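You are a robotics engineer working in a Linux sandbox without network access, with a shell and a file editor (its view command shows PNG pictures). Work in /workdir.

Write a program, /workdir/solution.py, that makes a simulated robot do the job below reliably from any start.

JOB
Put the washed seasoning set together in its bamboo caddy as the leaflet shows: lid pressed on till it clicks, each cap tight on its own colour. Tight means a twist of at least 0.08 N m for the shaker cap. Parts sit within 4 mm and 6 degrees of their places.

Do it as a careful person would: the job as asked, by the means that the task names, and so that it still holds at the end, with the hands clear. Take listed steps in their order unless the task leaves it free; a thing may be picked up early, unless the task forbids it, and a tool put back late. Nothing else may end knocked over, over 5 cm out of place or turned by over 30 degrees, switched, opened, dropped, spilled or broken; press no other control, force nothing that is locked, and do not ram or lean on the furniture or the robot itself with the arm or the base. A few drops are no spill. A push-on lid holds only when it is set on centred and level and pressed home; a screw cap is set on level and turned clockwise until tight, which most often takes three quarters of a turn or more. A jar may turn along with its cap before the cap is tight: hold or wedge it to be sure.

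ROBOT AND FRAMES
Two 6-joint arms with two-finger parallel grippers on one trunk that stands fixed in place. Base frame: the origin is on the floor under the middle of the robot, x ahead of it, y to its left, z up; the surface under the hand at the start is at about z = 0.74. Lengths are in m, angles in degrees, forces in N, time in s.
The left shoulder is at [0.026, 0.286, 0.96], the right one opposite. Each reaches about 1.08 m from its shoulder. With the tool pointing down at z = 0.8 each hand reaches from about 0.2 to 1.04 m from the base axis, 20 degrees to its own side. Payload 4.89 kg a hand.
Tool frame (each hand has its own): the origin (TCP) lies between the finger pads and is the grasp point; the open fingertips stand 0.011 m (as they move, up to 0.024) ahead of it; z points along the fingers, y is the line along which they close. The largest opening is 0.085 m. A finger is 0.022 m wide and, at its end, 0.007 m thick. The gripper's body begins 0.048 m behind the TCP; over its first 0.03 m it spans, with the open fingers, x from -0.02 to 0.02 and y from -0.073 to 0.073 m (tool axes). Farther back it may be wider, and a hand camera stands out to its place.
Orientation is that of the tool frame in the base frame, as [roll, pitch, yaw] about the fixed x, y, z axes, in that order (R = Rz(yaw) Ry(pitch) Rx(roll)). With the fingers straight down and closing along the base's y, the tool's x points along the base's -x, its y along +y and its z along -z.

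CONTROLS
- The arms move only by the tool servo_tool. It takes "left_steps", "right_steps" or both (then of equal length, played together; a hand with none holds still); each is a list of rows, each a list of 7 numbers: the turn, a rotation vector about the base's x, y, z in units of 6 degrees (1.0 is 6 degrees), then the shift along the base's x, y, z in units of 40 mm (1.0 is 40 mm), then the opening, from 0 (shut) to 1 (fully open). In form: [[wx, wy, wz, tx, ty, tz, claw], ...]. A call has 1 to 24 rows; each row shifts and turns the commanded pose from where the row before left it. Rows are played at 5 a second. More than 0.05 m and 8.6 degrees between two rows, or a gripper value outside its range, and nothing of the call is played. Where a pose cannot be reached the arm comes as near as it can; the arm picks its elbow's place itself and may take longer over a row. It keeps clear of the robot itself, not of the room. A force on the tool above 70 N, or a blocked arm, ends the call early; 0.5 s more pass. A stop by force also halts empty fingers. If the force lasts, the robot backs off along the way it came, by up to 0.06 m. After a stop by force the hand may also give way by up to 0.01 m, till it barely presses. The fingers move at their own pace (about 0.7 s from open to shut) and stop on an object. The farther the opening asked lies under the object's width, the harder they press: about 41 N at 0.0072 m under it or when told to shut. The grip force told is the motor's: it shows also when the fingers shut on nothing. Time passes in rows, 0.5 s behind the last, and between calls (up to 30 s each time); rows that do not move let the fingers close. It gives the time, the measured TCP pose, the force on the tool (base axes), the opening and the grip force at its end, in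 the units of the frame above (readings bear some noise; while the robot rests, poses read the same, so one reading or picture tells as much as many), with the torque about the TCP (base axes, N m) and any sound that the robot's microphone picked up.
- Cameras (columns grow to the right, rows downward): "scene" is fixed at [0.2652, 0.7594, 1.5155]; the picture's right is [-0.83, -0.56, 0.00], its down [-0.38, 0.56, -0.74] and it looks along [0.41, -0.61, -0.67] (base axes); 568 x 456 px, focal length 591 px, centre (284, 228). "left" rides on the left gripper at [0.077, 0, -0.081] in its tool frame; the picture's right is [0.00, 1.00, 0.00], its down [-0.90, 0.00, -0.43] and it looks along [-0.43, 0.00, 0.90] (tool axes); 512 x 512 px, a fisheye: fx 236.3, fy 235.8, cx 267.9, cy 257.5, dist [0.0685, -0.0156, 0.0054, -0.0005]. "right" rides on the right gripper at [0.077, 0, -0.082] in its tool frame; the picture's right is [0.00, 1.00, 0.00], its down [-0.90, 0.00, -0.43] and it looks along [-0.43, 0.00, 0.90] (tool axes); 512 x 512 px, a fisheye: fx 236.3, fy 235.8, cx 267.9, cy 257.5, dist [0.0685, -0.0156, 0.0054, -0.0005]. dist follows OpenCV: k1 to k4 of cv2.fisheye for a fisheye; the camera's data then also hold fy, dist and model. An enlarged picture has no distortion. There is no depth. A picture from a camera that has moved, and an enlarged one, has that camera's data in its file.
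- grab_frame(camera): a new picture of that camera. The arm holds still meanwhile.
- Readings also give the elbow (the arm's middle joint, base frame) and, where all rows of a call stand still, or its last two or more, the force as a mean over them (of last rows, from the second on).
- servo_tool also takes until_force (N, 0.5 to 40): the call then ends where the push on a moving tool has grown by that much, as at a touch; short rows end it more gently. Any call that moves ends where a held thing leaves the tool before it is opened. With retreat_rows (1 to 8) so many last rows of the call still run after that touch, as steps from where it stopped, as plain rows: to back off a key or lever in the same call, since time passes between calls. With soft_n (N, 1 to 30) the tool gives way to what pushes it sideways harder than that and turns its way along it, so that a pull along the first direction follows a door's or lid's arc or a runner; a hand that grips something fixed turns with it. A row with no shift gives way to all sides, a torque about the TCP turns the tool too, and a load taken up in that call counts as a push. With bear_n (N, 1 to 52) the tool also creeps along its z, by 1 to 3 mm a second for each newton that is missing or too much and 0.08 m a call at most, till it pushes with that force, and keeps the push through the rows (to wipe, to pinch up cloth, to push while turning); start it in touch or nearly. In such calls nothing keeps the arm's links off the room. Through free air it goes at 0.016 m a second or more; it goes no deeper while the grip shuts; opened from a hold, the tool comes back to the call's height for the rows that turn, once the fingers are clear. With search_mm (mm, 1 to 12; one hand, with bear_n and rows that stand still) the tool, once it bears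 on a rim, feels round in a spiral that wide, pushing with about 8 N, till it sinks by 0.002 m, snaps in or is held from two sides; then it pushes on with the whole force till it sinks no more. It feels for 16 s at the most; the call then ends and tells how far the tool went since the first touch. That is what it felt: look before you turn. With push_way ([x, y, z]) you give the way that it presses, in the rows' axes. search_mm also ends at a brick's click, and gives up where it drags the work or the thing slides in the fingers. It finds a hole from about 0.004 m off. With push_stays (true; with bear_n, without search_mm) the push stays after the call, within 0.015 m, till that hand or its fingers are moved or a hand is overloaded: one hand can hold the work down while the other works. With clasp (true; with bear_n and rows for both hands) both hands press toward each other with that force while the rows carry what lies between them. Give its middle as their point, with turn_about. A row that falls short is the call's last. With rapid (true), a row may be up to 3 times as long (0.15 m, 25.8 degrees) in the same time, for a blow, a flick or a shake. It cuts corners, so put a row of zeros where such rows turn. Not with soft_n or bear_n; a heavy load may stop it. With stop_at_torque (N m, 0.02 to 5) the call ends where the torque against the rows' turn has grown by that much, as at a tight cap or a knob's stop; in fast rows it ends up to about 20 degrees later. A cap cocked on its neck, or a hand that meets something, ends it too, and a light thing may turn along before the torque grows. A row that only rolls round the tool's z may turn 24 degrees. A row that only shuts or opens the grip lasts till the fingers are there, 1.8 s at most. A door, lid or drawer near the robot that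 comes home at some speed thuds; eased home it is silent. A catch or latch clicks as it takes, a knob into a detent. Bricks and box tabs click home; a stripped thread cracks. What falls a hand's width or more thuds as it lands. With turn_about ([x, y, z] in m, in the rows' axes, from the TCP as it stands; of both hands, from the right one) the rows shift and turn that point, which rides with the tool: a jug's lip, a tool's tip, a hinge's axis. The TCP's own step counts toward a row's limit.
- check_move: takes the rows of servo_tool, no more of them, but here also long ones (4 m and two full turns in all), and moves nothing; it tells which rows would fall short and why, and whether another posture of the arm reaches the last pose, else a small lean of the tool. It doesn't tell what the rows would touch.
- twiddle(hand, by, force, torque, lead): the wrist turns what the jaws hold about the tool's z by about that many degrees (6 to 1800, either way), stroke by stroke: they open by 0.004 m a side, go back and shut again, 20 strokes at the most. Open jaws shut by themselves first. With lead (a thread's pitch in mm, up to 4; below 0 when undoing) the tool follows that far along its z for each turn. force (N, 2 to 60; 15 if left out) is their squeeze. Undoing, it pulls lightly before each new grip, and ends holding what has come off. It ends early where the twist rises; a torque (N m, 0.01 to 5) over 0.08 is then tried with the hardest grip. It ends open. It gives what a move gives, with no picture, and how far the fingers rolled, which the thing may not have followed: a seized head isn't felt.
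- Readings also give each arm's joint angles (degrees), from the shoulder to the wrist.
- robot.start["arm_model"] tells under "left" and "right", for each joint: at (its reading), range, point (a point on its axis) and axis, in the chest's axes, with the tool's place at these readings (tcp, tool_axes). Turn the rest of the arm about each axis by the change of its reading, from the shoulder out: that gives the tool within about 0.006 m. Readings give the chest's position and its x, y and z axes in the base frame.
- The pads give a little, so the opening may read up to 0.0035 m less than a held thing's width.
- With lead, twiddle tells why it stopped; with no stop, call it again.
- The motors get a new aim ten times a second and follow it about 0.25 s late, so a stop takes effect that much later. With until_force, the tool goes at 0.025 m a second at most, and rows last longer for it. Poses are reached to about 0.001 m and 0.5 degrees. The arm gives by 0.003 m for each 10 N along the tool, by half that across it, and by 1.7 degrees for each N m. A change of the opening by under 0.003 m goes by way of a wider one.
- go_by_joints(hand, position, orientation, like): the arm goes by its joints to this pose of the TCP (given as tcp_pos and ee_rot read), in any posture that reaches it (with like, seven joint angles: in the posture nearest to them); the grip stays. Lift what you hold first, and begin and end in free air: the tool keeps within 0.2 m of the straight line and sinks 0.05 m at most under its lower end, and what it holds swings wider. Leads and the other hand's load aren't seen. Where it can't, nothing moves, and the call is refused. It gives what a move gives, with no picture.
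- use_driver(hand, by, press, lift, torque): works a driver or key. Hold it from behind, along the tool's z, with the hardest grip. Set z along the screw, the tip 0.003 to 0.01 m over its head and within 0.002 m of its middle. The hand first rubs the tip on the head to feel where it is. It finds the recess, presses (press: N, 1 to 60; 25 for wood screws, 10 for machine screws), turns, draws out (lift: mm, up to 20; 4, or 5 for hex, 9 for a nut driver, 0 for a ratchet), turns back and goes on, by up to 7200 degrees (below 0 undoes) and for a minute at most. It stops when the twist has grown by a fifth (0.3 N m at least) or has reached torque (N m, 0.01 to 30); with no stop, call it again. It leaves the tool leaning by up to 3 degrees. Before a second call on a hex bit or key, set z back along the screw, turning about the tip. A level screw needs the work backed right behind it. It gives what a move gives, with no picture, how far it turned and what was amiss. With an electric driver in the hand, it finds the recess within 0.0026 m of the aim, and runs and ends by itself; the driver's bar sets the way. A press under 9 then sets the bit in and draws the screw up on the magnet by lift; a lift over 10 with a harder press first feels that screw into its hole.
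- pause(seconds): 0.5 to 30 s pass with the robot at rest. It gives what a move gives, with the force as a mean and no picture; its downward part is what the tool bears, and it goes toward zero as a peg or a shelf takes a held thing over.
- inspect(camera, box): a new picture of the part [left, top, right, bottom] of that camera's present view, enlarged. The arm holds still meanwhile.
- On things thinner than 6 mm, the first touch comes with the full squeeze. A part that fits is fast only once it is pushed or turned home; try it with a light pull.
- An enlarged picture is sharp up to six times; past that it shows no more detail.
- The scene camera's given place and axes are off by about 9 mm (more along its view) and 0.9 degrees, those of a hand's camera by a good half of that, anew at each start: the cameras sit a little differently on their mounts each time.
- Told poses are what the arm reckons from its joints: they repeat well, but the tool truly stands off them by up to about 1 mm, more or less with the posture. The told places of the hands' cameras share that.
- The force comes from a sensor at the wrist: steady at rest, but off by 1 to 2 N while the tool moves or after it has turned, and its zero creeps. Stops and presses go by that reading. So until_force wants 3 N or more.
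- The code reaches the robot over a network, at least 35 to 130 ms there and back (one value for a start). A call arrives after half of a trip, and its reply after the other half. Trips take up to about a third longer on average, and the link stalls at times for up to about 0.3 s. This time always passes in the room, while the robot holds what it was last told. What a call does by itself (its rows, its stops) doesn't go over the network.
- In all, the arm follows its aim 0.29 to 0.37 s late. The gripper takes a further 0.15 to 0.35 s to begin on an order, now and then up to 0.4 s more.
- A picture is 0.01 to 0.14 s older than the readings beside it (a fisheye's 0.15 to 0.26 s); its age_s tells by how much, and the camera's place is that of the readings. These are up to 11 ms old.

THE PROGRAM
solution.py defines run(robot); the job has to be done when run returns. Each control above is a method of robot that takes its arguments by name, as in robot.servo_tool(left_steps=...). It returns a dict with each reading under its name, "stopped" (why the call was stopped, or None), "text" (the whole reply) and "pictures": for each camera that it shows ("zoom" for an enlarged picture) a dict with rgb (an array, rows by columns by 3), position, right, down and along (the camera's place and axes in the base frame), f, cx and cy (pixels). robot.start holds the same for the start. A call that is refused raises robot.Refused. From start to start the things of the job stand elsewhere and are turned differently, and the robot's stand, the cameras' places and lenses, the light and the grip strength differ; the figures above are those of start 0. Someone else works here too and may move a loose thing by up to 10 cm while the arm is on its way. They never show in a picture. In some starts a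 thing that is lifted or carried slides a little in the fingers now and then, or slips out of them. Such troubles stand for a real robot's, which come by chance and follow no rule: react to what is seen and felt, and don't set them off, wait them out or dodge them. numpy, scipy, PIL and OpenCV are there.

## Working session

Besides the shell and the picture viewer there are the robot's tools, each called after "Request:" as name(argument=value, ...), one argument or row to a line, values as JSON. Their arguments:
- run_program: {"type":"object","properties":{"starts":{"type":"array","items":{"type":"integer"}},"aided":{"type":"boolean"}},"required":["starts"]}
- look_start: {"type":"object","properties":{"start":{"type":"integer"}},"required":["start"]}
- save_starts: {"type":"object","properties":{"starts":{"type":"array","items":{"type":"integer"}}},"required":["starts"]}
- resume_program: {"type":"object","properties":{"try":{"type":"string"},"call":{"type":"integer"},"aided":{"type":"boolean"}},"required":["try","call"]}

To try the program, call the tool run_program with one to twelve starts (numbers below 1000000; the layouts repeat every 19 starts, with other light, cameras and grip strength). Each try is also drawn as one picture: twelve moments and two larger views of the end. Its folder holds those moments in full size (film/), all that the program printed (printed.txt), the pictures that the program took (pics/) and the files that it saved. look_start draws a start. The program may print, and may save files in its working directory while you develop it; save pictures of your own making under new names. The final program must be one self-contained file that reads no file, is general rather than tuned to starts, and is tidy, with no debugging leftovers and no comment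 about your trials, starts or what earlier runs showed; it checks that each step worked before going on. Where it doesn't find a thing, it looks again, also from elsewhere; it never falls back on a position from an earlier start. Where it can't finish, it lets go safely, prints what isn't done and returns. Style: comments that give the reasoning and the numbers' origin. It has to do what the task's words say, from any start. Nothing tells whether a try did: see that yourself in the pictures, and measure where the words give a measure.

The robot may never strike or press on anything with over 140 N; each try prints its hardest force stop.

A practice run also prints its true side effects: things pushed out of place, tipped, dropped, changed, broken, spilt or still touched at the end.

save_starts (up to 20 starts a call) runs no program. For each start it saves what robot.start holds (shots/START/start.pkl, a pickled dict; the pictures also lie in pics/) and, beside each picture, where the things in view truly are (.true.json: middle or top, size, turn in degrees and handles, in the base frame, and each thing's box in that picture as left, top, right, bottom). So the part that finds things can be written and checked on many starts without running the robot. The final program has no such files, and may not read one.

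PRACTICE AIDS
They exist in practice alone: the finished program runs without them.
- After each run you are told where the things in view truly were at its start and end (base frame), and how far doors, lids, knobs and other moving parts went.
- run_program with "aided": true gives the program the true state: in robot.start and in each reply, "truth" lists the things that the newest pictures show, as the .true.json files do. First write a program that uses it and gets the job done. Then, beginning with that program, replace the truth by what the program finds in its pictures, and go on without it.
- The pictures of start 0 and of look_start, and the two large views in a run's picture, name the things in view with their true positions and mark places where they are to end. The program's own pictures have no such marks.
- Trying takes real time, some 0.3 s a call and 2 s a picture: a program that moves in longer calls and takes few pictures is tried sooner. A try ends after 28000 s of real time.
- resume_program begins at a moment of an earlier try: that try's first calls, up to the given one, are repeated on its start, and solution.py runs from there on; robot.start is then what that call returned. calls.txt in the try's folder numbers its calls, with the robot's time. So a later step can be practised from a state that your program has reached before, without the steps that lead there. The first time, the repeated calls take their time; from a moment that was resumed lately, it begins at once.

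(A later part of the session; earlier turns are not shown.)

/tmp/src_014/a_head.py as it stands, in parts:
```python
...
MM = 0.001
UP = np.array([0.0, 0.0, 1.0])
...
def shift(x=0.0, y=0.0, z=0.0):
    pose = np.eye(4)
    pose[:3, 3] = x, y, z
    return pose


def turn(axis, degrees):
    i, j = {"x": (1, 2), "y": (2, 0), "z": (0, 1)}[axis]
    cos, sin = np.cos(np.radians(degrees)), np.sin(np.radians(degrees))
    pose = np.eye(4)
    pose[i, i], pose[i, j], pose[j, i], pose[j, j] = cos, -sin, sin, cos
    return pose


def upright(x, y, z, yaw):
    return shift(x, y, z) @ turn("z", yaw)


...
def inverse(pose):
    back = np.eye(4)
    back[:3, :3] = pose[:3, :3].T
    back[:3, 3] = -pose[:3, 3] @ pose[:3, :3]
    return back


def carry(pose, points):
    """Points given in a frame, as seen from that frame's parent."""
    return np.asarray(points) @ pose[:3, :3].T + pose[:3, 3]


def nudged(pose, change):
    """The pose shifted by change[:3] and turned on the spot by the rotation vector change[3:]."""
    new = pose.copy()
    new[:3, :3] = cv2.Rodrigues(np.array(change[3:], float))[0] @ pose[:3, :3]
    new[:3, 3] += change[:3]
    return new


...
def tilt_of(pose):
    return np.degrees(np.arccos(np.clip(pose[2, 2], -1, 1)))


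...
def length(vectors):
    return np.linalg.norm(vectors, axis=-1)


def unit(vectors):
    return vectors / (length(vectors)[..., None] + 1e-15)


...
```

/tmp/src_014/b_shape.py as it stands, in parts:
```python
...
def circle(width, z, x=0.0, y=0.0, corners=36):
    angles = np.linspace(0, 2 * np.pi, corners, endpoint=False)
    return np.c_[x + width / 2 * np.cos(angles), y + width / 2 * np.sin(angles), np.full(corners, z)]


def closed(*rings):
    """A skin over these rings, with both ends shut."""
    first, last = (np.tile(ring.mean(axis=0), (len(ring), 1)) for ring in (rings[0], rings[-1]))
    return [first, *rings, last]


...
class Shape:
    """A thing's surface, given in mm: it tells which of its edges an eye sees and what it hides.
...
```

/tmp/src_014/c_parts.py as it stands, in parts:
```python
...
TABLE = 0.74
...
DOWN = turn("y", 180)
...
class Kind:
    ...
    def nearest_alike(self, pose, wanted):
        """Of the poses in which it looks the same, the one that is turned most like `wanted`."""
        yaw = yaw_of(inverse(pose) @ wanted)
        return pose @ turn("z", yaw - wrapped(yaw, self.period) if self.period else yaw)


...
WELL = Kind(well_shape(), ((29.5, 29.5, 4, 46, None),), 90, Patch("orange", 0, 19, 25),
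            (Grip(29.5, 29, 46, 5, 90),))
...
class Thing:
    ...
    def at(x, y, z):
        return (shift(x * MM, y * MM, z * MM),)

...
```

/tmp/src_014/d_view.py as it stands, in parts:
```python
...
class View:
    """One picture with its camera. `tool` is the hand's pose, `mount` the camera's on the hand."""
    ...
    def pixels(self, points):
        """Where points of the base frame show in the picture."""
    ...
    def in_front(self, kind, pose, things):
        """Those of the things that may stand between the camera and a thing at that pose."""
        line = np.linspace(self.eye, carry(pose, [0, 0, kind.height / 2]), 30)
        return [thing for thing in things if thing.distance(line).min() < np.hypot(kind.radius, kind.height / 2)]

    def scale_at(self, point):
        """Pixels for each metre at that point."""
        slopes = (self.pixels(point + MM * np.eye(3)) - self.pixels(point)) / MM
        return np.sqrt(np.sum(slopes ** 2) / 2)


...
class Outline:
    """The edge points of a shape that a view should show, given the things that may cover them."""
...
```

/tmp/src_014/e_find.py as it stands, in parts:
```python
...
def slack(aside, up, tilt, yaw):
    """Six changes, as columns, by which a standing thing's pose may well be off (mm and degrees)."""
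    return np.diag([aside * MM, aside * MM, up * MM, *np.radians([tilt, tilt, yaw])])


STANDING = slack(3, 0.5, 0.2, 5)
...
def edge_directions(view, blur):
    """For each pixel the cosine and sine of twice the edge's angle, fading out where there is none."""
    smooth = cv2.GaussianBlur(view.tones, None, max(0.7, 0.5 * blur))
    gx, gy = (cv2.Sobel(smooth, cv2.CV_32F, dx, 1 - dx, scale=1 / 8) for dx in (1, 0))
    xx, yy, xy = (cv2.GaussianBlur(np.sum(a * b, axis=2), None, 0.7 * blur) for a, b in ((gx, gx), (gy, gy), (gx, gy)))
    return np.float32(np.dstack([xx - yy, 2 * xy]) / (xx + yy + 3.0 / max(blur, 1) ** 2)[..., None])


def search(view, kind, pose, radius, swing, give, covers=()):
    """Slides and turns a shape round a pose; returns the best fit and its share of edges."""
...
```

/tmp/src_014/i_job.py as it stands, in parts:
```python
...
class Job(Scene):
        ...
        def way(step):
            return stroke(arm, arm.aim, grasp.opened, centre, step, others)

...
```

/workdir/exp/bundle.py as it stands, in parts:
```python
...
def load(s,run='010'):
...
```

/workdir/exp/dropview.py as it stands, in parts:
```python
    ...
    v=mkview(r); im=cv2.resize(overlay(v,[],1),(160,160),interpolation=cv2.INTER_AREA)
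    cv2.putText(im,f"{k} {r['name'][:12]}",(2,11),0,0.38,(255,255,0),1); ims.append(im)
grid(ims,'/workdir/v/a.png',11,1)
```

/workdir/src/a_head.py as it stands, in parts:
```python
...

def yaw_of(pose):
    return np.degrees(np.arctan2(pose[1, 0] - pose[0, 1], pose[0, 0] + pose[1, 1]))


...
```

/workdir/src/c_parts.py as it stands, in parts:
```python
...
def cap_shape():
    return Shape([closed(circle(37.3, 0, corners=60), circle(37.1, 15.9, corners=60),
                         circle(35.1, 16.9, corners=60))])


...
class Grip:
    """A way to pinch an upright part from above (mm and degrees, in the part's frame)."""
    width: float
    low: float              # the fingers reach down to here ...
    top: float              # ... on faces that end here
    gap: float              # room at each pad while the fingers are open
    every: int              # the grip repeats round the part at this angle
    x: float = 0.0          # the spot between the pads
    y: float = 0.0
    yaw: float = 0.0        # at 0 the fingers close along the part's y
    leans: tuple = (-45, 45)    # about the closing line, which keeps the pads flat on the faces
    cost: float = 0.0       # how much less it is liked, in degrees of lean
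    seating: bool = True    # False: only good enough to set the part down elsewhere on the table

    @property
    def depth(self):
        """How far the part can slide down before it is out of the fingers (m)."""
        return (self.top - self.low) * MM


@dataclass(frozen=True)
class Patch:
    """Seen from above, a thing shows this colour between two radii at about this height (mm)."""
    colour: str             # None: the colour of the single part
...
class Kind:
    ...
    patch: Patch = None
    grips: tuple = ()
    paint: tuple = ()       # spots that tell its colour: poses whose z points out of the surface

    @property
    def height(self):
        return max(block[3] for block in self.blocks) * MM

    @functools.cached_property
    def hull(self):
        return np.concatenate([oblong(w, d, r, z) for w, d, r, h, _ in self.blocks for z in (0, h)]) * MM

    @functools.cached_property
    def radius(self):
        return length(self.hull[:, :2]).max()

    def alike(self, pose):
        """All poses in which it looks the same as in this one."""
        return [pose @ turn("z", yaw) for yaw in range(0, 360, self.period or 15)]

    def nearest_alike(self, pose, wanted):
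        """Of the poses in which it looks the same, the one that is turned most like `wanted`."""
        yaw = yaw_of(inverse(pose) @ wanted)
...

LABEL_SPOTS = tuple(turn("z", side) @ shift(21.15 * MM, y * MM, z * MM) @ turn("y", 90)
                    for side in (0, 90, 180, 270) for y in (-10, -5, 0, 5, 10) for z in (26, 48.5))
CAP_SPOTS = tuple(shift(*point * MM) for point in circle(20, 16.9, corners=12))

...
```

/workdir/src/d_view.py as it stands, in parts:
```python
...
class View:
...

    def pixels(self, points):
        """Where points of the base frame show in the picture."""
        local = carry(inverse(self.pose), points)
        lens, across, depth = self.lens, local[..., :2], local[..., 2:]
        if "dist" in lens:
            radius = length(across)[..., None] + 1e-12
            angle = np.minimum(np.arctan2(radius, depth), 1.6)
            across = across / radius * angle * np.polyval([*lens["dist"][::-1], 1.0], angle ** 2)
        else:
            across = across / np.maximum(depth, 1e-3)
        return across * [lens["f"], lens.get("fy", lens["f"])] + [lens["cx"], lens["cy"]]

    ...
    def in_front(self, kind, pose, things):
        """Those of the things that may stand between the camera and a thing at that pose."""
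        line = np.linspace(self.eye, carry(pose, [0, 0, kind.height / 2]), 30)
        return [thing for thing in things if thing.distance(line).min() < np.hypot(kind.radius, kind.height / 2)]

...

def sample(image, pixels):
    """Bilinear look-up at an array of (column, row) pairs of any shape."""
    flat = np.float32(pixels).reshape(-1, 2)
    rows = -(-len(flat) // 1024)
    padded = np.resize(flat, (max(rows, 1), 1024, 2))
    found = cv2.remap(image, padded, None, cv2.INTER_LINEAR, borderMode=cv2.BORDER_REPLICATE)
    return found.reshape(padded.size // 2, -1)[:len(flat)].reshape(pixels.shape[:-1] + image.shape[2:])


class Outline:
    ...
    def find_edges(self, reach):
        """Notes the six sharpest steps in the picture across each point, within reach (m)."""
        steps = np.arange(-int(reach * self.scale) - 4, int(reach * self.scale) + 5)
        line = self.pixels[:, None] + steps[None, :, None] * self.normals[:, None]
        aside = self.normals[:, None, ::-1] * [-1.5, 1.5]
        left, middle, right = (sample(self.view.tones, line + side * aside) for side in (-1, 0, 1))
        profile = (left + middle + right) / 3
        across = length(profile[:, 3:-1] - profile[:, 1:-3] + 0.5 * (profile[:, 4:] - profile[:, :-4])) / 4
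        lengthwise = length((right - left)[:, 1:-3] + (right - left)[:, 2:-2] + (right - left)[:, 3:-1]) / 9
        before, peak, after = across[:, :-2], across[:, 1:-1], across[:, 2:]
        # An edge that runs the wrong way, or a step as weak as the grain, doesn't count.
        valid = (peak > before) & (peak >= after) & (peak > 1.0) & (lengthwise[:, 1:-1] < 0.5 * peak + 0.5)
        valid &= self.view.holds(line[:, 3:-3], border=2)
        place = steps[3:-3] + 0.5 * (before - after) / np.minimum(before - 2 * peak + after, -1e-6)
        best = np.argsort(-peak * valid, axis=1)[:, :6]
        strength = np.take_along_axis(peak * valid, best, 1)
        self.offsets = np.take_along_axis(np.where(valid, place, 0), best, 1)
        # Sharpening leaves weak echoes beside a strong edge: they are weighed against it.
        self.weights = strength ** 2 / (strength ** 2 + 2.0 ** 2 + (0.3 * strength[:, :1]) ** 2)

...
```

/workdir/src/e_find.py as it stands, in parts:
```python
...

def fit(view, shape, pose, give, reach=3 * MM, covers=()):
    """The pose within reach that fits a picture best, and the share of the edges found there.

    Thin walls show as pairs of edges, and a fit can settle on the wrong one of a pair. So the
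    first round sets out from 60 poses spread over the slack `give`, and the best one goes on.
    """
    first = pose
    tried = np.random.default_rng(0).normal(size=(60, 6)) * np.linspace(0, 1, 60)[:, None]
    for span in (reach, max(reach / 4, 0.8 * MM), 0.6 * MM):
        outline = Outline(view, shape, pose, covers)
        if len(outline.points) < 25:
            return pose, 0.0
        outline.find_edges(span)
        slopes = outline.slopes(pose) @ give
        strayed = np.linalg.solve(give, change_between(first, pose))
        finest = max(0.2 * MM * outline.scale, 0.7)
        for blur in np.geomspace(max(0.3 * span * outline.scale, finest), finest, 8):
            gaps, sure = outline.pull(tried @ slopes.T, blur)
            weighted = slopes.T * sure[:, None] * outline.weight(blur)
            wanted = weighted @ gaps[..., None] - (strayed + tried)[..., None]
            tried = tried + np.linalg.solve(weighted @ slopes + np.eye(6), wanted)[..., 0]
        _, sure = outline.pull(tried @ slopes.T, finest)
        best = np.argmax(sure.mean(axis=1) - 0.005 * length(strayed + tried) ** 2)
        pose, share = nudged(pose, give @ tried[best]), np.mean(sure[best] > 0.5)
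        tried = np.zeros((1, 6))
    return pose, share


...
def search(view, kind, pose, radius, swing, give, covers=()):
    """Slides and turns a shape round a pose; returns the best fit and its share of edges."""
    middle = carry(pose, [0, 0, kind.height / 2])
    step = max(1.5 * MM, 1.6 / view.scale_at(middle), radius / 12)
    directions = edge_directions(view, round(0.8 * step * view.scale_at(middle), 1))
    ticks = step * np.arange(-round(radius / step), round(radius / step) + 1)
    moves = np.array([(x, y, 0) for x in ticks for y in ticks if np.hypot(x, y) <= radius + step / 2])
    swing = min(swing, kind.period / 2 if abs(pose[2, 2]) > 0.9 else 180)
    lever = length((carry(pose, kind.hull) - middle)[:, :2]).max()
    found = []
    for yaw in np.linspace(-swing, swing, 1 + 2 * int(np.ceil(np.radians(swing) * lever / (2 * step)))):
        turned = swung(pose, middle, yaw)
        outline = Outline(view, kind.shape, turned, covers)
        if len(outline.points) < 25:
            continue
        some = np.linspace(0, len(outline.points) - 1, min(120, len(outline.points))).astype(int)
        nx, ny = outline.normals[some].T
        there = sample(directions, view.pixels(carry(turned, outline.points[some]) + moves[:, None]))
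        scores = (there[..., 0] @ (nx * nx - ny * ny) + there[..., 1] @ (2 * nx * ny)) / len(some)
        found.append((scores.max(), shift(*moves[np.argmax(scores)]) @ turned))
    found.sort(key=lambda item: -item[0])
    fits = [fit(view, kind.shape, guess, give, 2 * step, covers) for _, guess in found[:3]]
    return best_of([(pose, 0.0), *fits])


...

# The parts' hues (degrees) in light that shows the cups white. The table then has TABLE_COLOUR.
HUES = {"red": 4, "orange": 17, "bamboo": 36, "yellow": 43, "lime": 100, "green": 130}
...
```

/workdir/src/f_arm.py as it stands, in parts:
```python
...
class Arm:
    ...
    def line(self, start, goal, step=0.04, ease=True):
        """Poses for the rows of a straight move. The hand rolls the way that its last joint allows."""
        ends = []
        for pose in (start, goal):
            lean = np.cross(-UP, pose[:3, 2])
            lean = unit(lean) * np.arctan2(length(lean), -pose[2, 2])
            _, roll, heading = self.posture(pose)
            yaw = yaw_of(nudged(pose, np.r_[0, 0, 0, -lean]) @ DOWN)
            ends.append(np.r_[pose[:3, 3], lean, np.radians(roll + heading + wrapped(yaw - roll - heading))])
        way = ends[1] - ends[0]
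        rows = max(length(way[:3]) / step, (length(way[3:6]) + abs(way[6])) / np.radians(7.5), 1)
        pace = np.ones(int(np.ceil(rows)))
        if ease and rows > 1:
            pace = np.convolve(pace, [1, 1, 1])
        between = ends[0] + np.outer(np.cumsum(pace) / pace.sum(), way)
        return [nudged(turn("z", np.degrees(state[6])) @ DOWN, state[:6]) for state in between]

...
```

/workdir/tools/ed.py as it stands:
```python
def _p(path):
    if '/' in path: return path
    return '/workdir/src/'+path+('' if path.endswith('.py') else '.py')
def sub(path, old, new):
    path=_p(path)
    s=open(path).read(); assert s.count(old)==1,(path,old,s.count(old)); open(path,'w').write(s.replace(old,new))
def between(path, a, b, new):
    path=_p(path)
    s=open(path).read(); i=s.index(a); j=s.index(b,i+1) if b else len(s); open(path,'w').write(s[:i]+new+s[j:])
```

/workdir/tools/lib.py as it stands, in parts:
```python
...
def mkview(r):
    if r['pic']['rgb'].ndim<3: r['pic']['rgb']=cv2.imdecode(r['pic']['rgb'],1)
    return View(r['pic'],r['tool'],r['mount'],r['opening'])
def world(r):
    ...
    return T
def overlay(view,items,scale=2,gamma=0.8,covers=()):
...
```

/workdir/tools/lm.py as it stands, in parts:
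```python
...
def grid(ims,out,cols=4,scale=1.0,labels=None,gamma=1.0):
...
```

View /workdir/v/a.png

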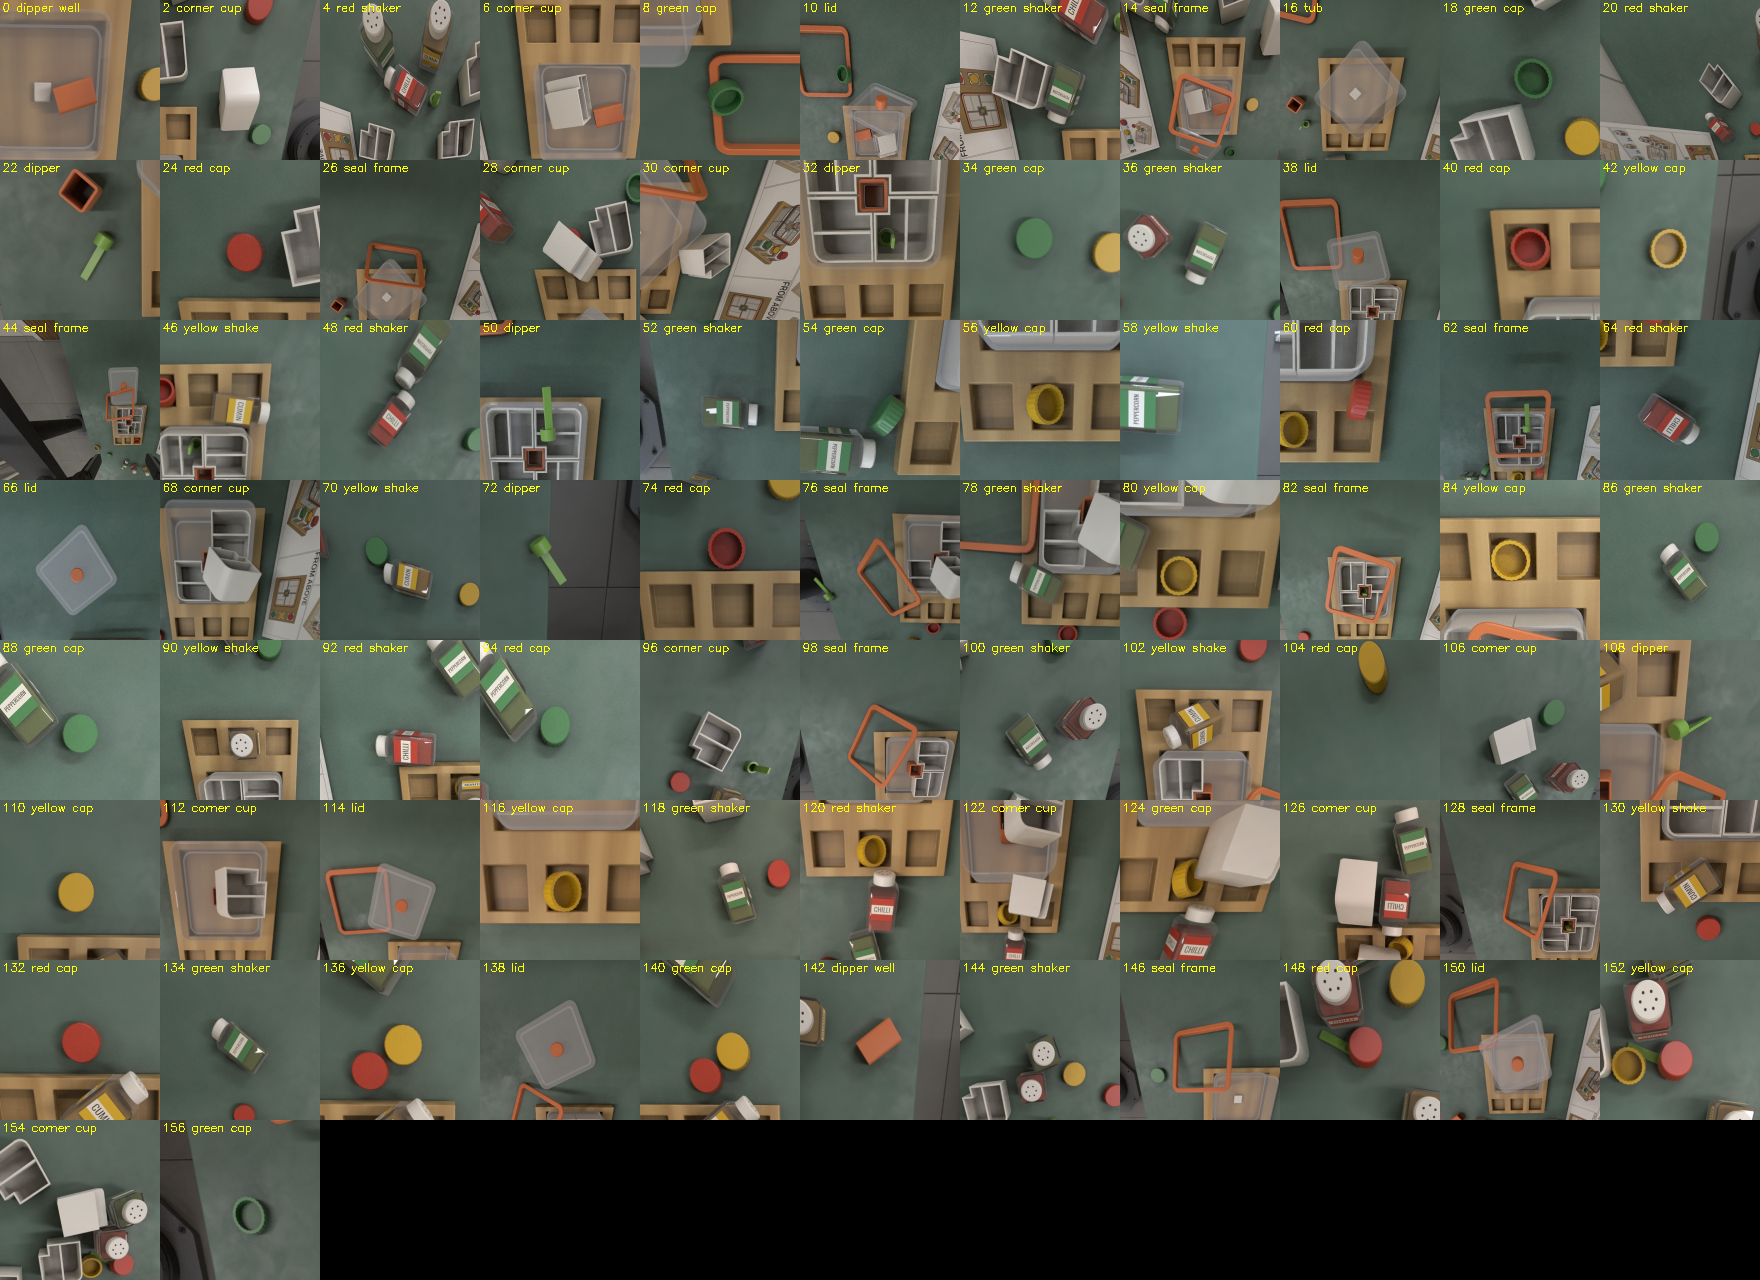

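```bash
cd /workdir && cat > exp/dropstat.py <<'EOF'
exec(open('/workdir/tools/lib.py').read())
S=pickle.load(open('/tmp/drops.pkl','rb'))
drops=[]
for d in sorted(glob.glob('/workdir/runs/015_*')):
    drops+=[l.split('DROP ')[1].strip() for l in open(d+'/log.txt') if 'DROP' in l]
print(len(drops))
out={0:[],1:[]}
for k in range(0,len(S),2):
    s,i,w,r=S[k]
    t=[t for t in w['truth'] if length(np.array(t['centre'])-r['centre'])<1e-4]
    d=drops[k//2]
    out[int(d.split()[-1]!='0')].append(f"{k}:{d}->{(t[0].get('tilt'),t[0]['foot_top_z'][0]) if t else None}")
print(*out[0],sep='; '); print(); print(*out[1],sep='; ')
EOF
python3 exp/dropstat.py; grep -h -B3 -A3 "left the tool" runs/014_start47/log.txt | cut -c1-200 | head; sed -n 283,290p runs/014_start47/calls.txt
```

```text
79
0:dipper well 0.98 0->(90, 0.752); 4:red shaker 0.84 0->(90, 0.74); 10:lid 0.84 0->(50, 0.731); 12:green shaker 0.59 0->(90, 0.74); 14:seal frame 0.98 0->(8, 0.814); 16:tub 0.97 0->(0, 0.764); 22:dipper 0.89 0->(91, 0.737); 24:red cap 0.39 0->(0, 0.74); 26:seal frame 0.76 0->(49, 0.736); 28:corner cup 0.83 0->(97, 0.756); 34:green cap 0.33 0->(0, 0.74); 38:lid 0.76 0->(32, 0.733); 44:seal frame 0.79 0->(33, 0.742); 48:red shaker 0.49 0->(90, 0.74); 62:seal frame 0.87 0->(4, 0.813); 66:lid 0.45 0->(0, 0.74); 68:corner cup 0.9 0->(61, 0.776); 76:seal frame 0.98 0->(38, 0.735); 80:yellow cap 0.93 0->(180, 0.748); 82:seal frame 0.95 0->(0, 0.82); 96:corner cup 0.17 0->(0, 0.74); 98:seal frame 0.57 0->(39, 0.735); 102:yellow shaker 0.95 0->(66, 0.747); 110:yellow cap 0.74 0->(0, 0.74); 114:lid 0.53 0->(5, 0.739); 122:corner cup 0.71 0->(90, 0.764); 128:seal frame 0.75 0->(39, 0.735); 132:red cap 0.66 0->(0, 0.74); 138:lid 0.5 0->(0, 0.74); 142:dipper well 0.1 0->(90, 0.74); 144:green shaker 0.14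 0->(0, 0.74); 146:seal frame 0.45 0->(30, 0.732); 148:red cap 0.43 0->(18, 0.738); 150:lid 0.97 0->(15, 0.802)

2:corner cup 0.67 41->(90, 0.729); 6:corner cup 0.91 43->(74, 0.751); 8:green cap 0.56 33->(153, 0.736); 18:green cap 0.32 47->(180, 0.74); 20:red shaker 0.81 42->(90, 0.74); 30:corner cup 0.72 42->(21, 0.739); 32:dipper 0.99 46->(0, 0.756); 36:green shaker 0.34 63->(90, 0.74); 40:red cap 0.78 52->(152, 0.744); 42:yellow cap 0.29 54->(180, 0.74); 46:yellow shaker 0.9 49->(90, 0.764); 50:dipper 0.76 53->(81, 0.798); 52:green shaker 0.71 41->(90, 0.74); 54:green cap 0.28 62->(89, 0.736); 56:yellow cap 0.93 38->(146, 0.747); 58:yellow shaker 0.03 44->(163, -60.085); 60:red cap 0.94 49->(90, 0.759); 64:red shaker 0.78 46->(90, 0.74); 70:yellow shaker 0.87 40->(90, 0.74); 72:dipper 0.06 37->(93, 0.735); 74:red cap 0.74 32->(180, 0.74); 78:green shaker 0.92 51->(90, 0.764); 84:yellow cap 0.85 36->(180, 0.748); 86:green shaker 0.73 44->(90, 0.74); 88:green cap 0.47 52->(0, 0.74); 90:yellow shaker 1.0 47->(0, 0.765); 92:red shaker 0.7 57->(90, 0.74); 94:red cap 0.79 57->(0, 0.74); 100:green shaker 0.05 37->(90, 0.74); 104:red cap 0.68 33->(180, 0.0); 106:corner cup 0.12 40->(90, 0.74); 108:dipper 0.72 56->(127, 0.736); 112:corner cup 0.99 41->(23, 0.782); 116:yellow cap 0.95 49->(149, 0.744); 118:green shaker 0.68 55->(90, 0.74); 120:red shaker 0.75 42->(75, 0.739); 124:green cap 0.4 38->(148, 0.743); 126:corner cup 0.1 63->(90, 0.729); 130:yellow shaker 0.92 50->(90, 0.764); 134:green shaker 0.75 63->(90, 0.74); 136:yellow cap 0.65 45->(0, 0.74); 140:green cap 0.9 54->(0, 0.74); 152:yellow cap 0.49 55->(20, 0.74); 154:corner cup 0.34 36->(90, 0.74); 156:green cap 0.69 62->(180, 0.74)
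[276 434s] PLAN green shaker right 0 42 True 0
[282 444s]   v80 meas green shaker 0.98  [ 1.4 -0.1  0.1  0.1  0.1  0. ]
[285 450s] grip 42.0 19.6 [-0.4 -0.1  0.1]
[287 454s]    ! servo_tool ['stopped in row 8 (right hand): the held thing left the tool; the commanded pose is now the measured one']
[287 454s] TROUBLE stopped in row 8 (right hand): the held thing left the tool; the commanded pose is now the measured one
[291 462s]   v81 wide caddy 0.00 F ([0.0, 0.0, 0.0], 0)
[294 468s]   v82 wide caddy 0.00 F ([0.0, 0.0, 0.0], 0)
[295 468s]   v83 seek green shaker 0.38  ([0.578, -0.665, 0.74], -16)
283 445.3 s servo_tool
284 448.0 s servo_tool
285 450.2 s servo_tool
286 451.8 s servo_tool
287 454.0 s servo_tool
288 455.6 s servo_tool
289 461.3 s servo_tool
290 462.3 s pause
```

```bash
cd /workdir && export OMP_NUM_THREADS=1 OPENBLAS_NUM_THREADS=1 && cat > exp/dropview2.py <<'EOF'
exec(open('/workdir/tools/lib.py').read())
S=pickle.load(open('/tmp/drops.pkl','rb'))
ims=[]
for k in map(int,sys.argv[1:]):
    s,i,w,r=S[k]
    v=mkview(r); im=overlay(v,[],1); h=im.shape[0]
    p=v.pixels(r['centre']).astype(int); q=int(0.045*v.scale_at(r['centre']))
    im=cv2.resize(cv2.getRectSubPix(im,(2*q,2*q),(float(p[0]),float(p[1]))),(330,330),interpolation=cv2.INTER_CUBIC)
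    cv2.putText(im,f"{k} {r['name'][:12]}",(2,11),0,0.38,(255,255,0),1); ims.append(im)
grid(ims,'/workdir/v/a.png',4,1)
EOF
python3 exp/dropview2.py 0 1 142 143 42 74 22 36
```

```text
(no output)
```

View /workdir/v/a.png

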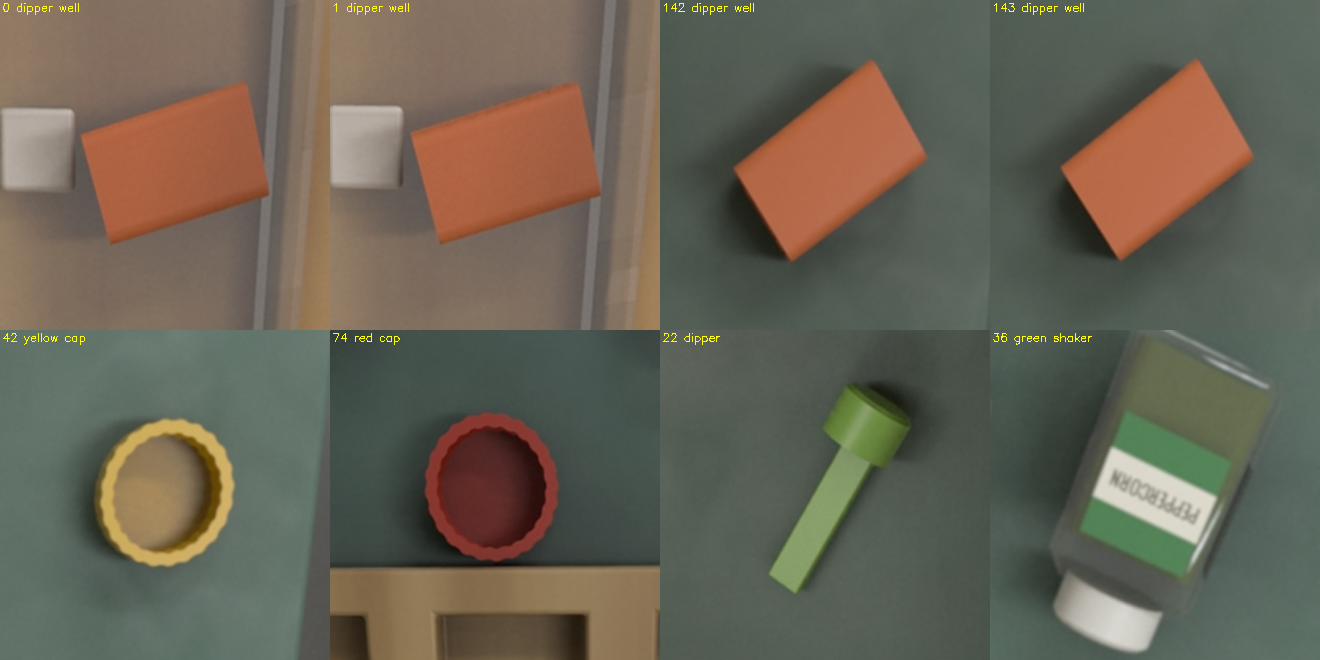

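```bash
cd /workdir && export OMP_NUM_THREADS=1 OPENBLAS_NUM_THREADS=1 && python3 - <<'EOF'
import sys; sys.path.insert(0,'tools')
from ed import *
sub('c_parts','''    return Shape([closed(circle(37.3, 0, corners=60), circle(37.1, 15.9, corners=60),
                         circle(35.1, 16.9, corners=60))])''','''    profile = (30, 14.5), (30, 0), (37.3, 0), (37.1, 15.9), (35.1, 16.9)
    return Shape([closed(*(circle(width, z, corners=60) for width, z in profile))])''')
sub('c_parts','''    def alike(self, pose):''','''    @property
    def size(self):
        """The radius of a ball round its middle that holds it."""
        return np.hypot(self.radius, self.height / 2)

    def middle(self, pose):
        return carry(pose, [0, 0, self.height / 2])

    def alike(self, pose):''')
sub('d_view','''        line = np.linspace(self.eye, carry(pose, [0, 0, kind.height / 2]), 30)
        return [thing for thing in things if thing.distance(line).min() < np.hypot(kind.radius, kind.height / 2)]''',
'''        line = np.linspace(self.eye, kind.middle(pose), 30)
        return [thing for thing in things if thing.distance(line).min() < kind.size]''')
sub('e_find','middle = carry(pose, [0, 0, kind.height / 2])','middle = kind.middle(pose)')
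sub('d_view','''

def sample(image, pixels):''','''
    def aimed(self, point, half, step):
        """What a camera in the same place sees round a point when aimed right at it, at `step` m a pixel."""
        distance, count = length(point - self.eye), round(half / step)
        pose = nudged(self.pose, np.r_[0, 0, 0, spin_between(self.pose[:3, 2], point - self.eye)])
        ticks = step * np.arange(-count, count + 1)
        plane = carry(pose, np.dstack(np.broadcast_arrays(ticks, ticks[:, None], distance)))
        smooth = cv2.GaussianBlur(self.rgb, None, 0.4 * step * self.scale_at(point))
        picture = {"rgb": sample(smooth, self.pixels(plane)), "f": distance / step, "cx": count, "cy": count}
        return View(picture, self.tool, inverse(self.tool) @ pose, self.opening)


def sample(image, pixels):''')
sub('a_head','''def yaw_of(pose):''','''def spin_between(one, other):
    """The rotation vector that takes one direction to the other by the shortest way."""
    axis = np.cross(one, other)
    return unit(axis) * np.arctan2(length(axis), np.dot(one, other))


def yaw_of(pose):''')
sub('f_arm','''            lean = np.cross(-UP, pose[:3, 2])
            lean = unit(lean) * np.arctan2(length(lean), -pose[2, 2])
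''','''            lean = spin_between(-UP, pose[:3, 2])
''')
sub('e_find','''# The parts' hues (degrees)''','''def aspects(kind):
    """A thing's turns about its middle, some 15 degrees apart, that show all its sides to an eye above it."""
    for tilt in range(0, 181, 15):
        count = max(1, round(kind.period * np.sin(np.radians(tilt)) / 15))
        for yaw in np.arange(count) * kind.period / count:
            yield turn("y", tilt) @ turn("z", yaw) @ shift(z=-kind.height / 2)


def search_tumbled(view, kind, spot, known):
    """Fits for a thing in any attitude, on the table or on others, that covers a spot in the view; the best first.

    Its outline from each side is turned and scaled as a stencil and slid over the picture's edge directions.
    """
    cell = max(1.2 * MM, kind.size / 20)
    flat = view.aimed(spot, 2.3 * kind.size + 0.01, cell / 2)
    directions = np.ascontiguousarray(edge_directions(flat, 2.0)[::2, ::2])
    distance, centre, half = length(spot - view.eye), flat.lens["cx"], int(1.35 * kind.size / cell)
    distances = [distance * (view.eye[2] - TABLE - level) / (view.eye[2] - spot[2]) for level in (0.02, 0.055, 0.09)]
    found = []
    for aspect in aspects(kind):
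        outline = Outline(flat, kind.shape, flat.pose @ shift(z=distance) @ DOWN @ aspect)
        points, normals = (outline.pixels - centre) @ [0.5, 0.5j], outline.normals @ [1, 1j]
        for roll, away in itertools.product(range(0, 360, 10), distances):
            spin = np.exp(1j * np.radians(roll))
            cells = np.clip(np.rint((points * spin * distance / away)[:, None].view(float)).astype(int), -half, half) + half
            stencil = np.zeros((2 * half + 1, 2 * half + 1), np.complex64)
            np.add.at(stencil, (cells[:, 1], cells[:, 0]), (normals * spin) ** 2)
            scores = cv2.matchTemplate(directions, stencil[..., None].view(np.float32), cv2.TM_CCORR)
            _, score, _, corner = cv2.minMaxLoc(scores)
            found.append((score / (len(points) + 25), np.add(corner, half) - centre / 2, away, roll, aspect))
    guesses = []
    for _, offset, away, roll, aspect in sorted(found, key=lambda item: -item[0])[:600]:
        ray = nudged(np.eye(4), np.r_[0, 0, 0, spin_between(UP, [*offset * cell, distance])])
        guess = flat.pose @ ray @ shift(z=away) @ turn("z", roll) @ DOWN @ aspect
        if len(guesses) < 25 and not any(kind.gap(guess, other) < 5 * cell for other in guesses):
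            guesses.append(guess)
    fits = [fit(view, kind.shape, guess, TUMBLED, 3 * cell) for guess in guesses]
    return sorted(fits, key=lambda item: -item[1])


# The parts' hues (degrees)''')
sub('e_find','''

def fit(view,''','''TUMBLED = slack(4, 10, 8, 8)


def fit(view,''')
sub('c_parts','''

LABEL_SPOTS =''','''
    def gap(self, pose, other):
        """How far its corners have to go from one pose to look as in the other."""
        return length(carry(self.nearest_alike(pose, other), self.hull) - carry(other, self.hull)).max()


LABEL_SPOTS =''')
EOF
cat > exp/tumble.py <<'EOF'
exec(open('/workdir/tools/lib.py').read())
from multiprocessing import Pool
S=pickle.load(open('/tmp/drops.pkl','rb'))
def one(k):
    s,i,w,r=S[k]; T=world(r); th=T[r['index']]; kind=th.kind
    t=[t for t in w['truth'] if length(np.array(t['centre'])-r['centre'])<1e-4]
    if not t or r['centre'][2]<0.7: return None
    v=mkview(r); spot=r['pose'][:3,3]; spot=v.eye+(spot-v.eye)*(v.eye[2]-TABLE-0.04)/(v.eye[2]-spot[2])
    t0=time.time(); F=search_tumbled(v,kind,spot,[x for x in T if x.found]); t0=time.time()-t0
    def ok(p):
        d=kind.middle(p)-r['centre']; tl=tilt_of(p)
        return length(d)<0.014 and (abs(tl-t[0]['tilt'])<8 or kind is WELL and abs(180-tl-t[0]['tilt'])<8)
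    good=[sh for p,sh in F if ok(p)]; bad=[sh for p,sh in F if not ok(p)]
    return k,th.name,t[0]['tilt'],F,ok(F[0][0]),max(good+[0]),max(bad+[0]),t0,(kind.middle(F[0][0])-r['centre'])/MM
if __name__=='__main__':
    ks=[int(a) for a in sys.argv[1:]] or range(0,len(S),2)
    R=[x for x in Pool(2).map(one,ks,1) if x]
    pickle.dump(R,open('/tmp/tumble.pkl','wb'))
    for name in ('tub','well','cup','dipper$','frame','lid','shaker','cap'):
        import re
        Q=[x for x in R if re.search(name,x[1])]
        if Q: print(name,'t%.0f'%np.mean([x[7] for x in Q]),' '.join(f"{k}({tl}):{g:.2f}/{b:.2f}"+('' if o else f'X{d.round().astype(int).tolist()}{tilt_of(F[0][0]):.0f}') for k,n,tl,F,o,g,b,_,d in Q))
    print(sum(x[4] for x in R),len(R))
EOF
time python3 exp/tumble.py
```

```text
tub t8 16(0):0.00/0.58X[-5, -118, -20]118
well t9 0(90):1.00/0.89 142(90):1.00/0.98
cup t28 2(90):0.98/0.69 6(74):0.92/0.76 28(97):0.96/0.92 30(21):0.75/0.84X[4, -1, -4]159 68(61):0.77/0.90X[1, 2, 0]119 96(0):0.95/0.88 106(90):0.97/0.00 112(23):0.88/0.90X[0, 1, 5]160 122(90):0.96/0.81 126(90):0.99/0.69 154(90):0.97/0.90
dipper$ t29 22(91):0.90/0.74 32(0):0.00/0.83X[-45, 14, 15]93 50(81):0.00/0.85X[-12, -26, -16]92 72(93):0.87/0.85 108(127):0.92/0.84
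frame t8 14(8):0.96/0.58 26(49):0.93/0.87 44(33):0.98/0.82 62(4):0.83/0.72 76(38):0.95/0.79 82(0):0.82/0.63 98(39):1.00/0.70 128(39):0.92/0.76 146(30):1.00/0.60
lid t8 10(50):0.00/0.59X[75, -77, 30]68 38(32):0.94/0.64 66(0):1.00/0.67 114(5):0.99/0.57 138(0):1.00/0.69 150(15):0.93/0.69
shaker t8 4(90):0.86/0.79 12(90):0.88/0.76 20(90):0.75/0.81X[8, -4, -13]89 36(90):0.87/0.78 46(90):0.00/0.82X[57, -24, -27]172 48(90):0.83/0.68 52(90):0.96/0.91 64(90):0.86/0.75 70(90):0.87/0.76 78(90):0.89/0.86 86(90):0.86/0.79 90(0):0.00/0.88X[-57, -3, -55]175 92(90):0.65/0.68X[-19, 2, -4]173 100(90):0.87/0.70 102(66):0.89/0.79 118(90):0.86/0.80 120(75):0.86/0.72 130(90):0.68/0.70X[10, -9, -27]161 134(90):0.91/0.83 144(0):0.00/0.85X[-2, 1, -17]174
cap t2 8(153):0.82/0.93X[-3, -2, 4]27 18(180):0.78/1.00X[2, 1, -7]15 24(0):0.93/0.98X[2, 1, -8]14 34(0):1.00/0.98 40(152):0.90/0.97X[0, -1, 2]25 42(180):0.90/1.00X[0, 0, 0]11 54(89):0.96/0.97X[1, -1, 2]61 56(146):0.84/1.00X[0, -1, 1]34 60(90):1.00/1.00X[1, -1, -1]72 74(180):0.88/0.75 80(180):0.94/0.79 84(180):0.86/1.00X[-1, 2, -2]12 88(0):0.98/0.87 94(0):0.86/0.95X[-2, -2, -6]9 110(0):0.00/0.84X[-2, 1, -20]33 116(149):0.87/1.00X[0, 1, 3]23 124(148):0.74/0.79X[0, 1, 2]32 132(0):0.93/0.98X[2, 2, -7]13 136(0):0.65/0.76X[1, 2, -17]40 140(0):0.98/0.98 148(18):0.99/0.83 152(20):0.99/0.91 156(180):0.89/0.98X[-4, 3, -10]18
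48 77
real	7m2.841s
user	13m27.117s
sys	0m1.676s
```

```bash
cd /workdir && export OMP_NUM_THREADS=1 OPENBLAS_NUM_THREADS=1 && python3 - <<'EOF'
import sys; sys.path.insert(0,'tools')
from ed import *
sub('d_view','''
    def pixels(self, points):''','''
    @functools.cached_property
    def grain(self):
        """The usual step from pixel to pixel where there is no edge."""
        return np.median(length(cv2.Sobel(self.tones, cv2.CV_32F, 1, 0, ksize=5, scale=1 / 64)[::4, ::4]))

    def pixels(self, points):''')
sub('d_view','(peak > 1.0)','(peak > max(1.0, KG[0] * self.view.grain))')
EOF
cat > exp/grain.py <<'EOF'
exec(open('/workdir/tools/lib.py').read())
from multiprocessing import Pool
KG=[0]
def one(d):
    R=pickle.load(open(d+'/views.pkl','rb')); out=[]; rng=np.random.default_rng(0)
    for r in R:
        if r['tag'] not in('meas','held','seek') or r['share']<0.6 or rng.random()<0.4: continue
        v=mkview(r); T=world(r); th=T[r['index']]
        cov=[] if r['tag']=='held' else v.in_front(th.kind,r['pose'],[t for t in T if t.found and t is not th])
        bad=r['pose']@upright(0.011,0.008,0,33); row=[]
        for k in (0,1.5,2,2.5):
            KG[0]=k
            row.append((fit(v,th.kind.shape,r['pose'],STANDING,2*MM,cov)[1],fit(v,th.kind.shape,bad,slack(1,1,1,2),2*MM,cov)[1]))
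        out.append((th.name.split()[-1],v.grain,'dist' in v.lens,row))
    print(d[-2:],np.percentile([o[1] for o in out],[10,50,90]).round(2),end='; ')
    return out
O=sum(Pool(2).map(one,sorted(glob.glob('/workdir/runs/014_*')),1),[]); print()
for n in sorted({o[0] for o in O}):
    A=np.array([o[3] for o in O if o[0]==n])
    print(n,len(A),'true min',A[:,:,0].min(0).round(2),'p10',np.percentile(A[:,:,0],10,axis=0).round(2),'false p90',np.percentile(A[:,:,1],90,axis=0).round(2),'med',np.median(A[:,:,1],axis=0).round(2))
EOF
time python3 exp/grain.py
```

```text
44 [1.07 1.17 1.25]; 45 [1.29 1.57 1.69]; 49 [0.73 0.94 1.1 ]; 51 [0.62 0.79 1.36]; 54 [0.72 0.94 1.12]; 57 [1.7  1.82 1.9 ]; 42 [1.64 1.76 1.87]; 47 [0.62 0.95 1.06]; 48 [0.62 0.72 2.07]; 50 [1.07 1.22 1.37]; 52 [1.2  1.28 1.42]; 55 [0.96 1.1  1.66]; 
caddy 43 true min [0.84 0.79 0.84 0.83] p10 [0.89 0.88 0.87 0.87] false p90 [0.22 0.06 0.04 0.04] med [0.1  0.03 0.02 0.02]
cap 135 true min [0.88 0.88 0.85 0.68] p10 [0.94 0.93 0.92 0.9 ] false p90 [0.43 0.15 0.13 0.12] med [0.17 0.07 0.05 0.04]
cup 147 true min [0.76 0.75 0.75 0.71] p10 [0.87 0.84 0.81 0.79] false p90 [0.34 0.1  0.08 0.07] med [0.16 0.05 0.04 0.03]
dipper 30 true min [0.8  0.79 0.79 0.75] p10 [0.83 0.83 0.79 0.78] false p90 [0.28 0.18 0.15 0.14] med [0.14 0.08 0.08 0.08]
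frame 30 true min [0.78 0.78 0.78 0.78] p10 [0.84 0.84 0.84 0.83] false p90 [0.15 0.09 0.09 0.08] med [0.11 0.06 0.06 0.06]
lid 40 true min [0.72 0.69 0.66 0.62] p10 [0.81 0.81 0.78 0.72] false p90 [0.16 0.08 0.08 0.07] med [0.08 0.04 0.03 0.03]
shaker 120 true min [0.63 0.52 0.52 0.5 ] p10 [0.8  0.76 0.75 0.72] false p90 [0.33 0.19 0.18 0.17] med [0.19 0.11 0.1  0.1 ]
tub 73 true min [0.7  0.63 0.49 0.26] p10 [0.76 0.74 0.68 0.64] false p90 [0.26 0.08 0.07 0.06] med [0.1  0.02 0.01 0.01]
well 29 true min [0.67 0.6  0.6  0.58] p10 [0.84 0.83 0.81 0.79] false p90 [0.4  0.24 0.21 0.21] med [0.28 0.17 0.11 0.07]
real	1m12.003s
user	2m19.335s
sys	0m1.123s
```

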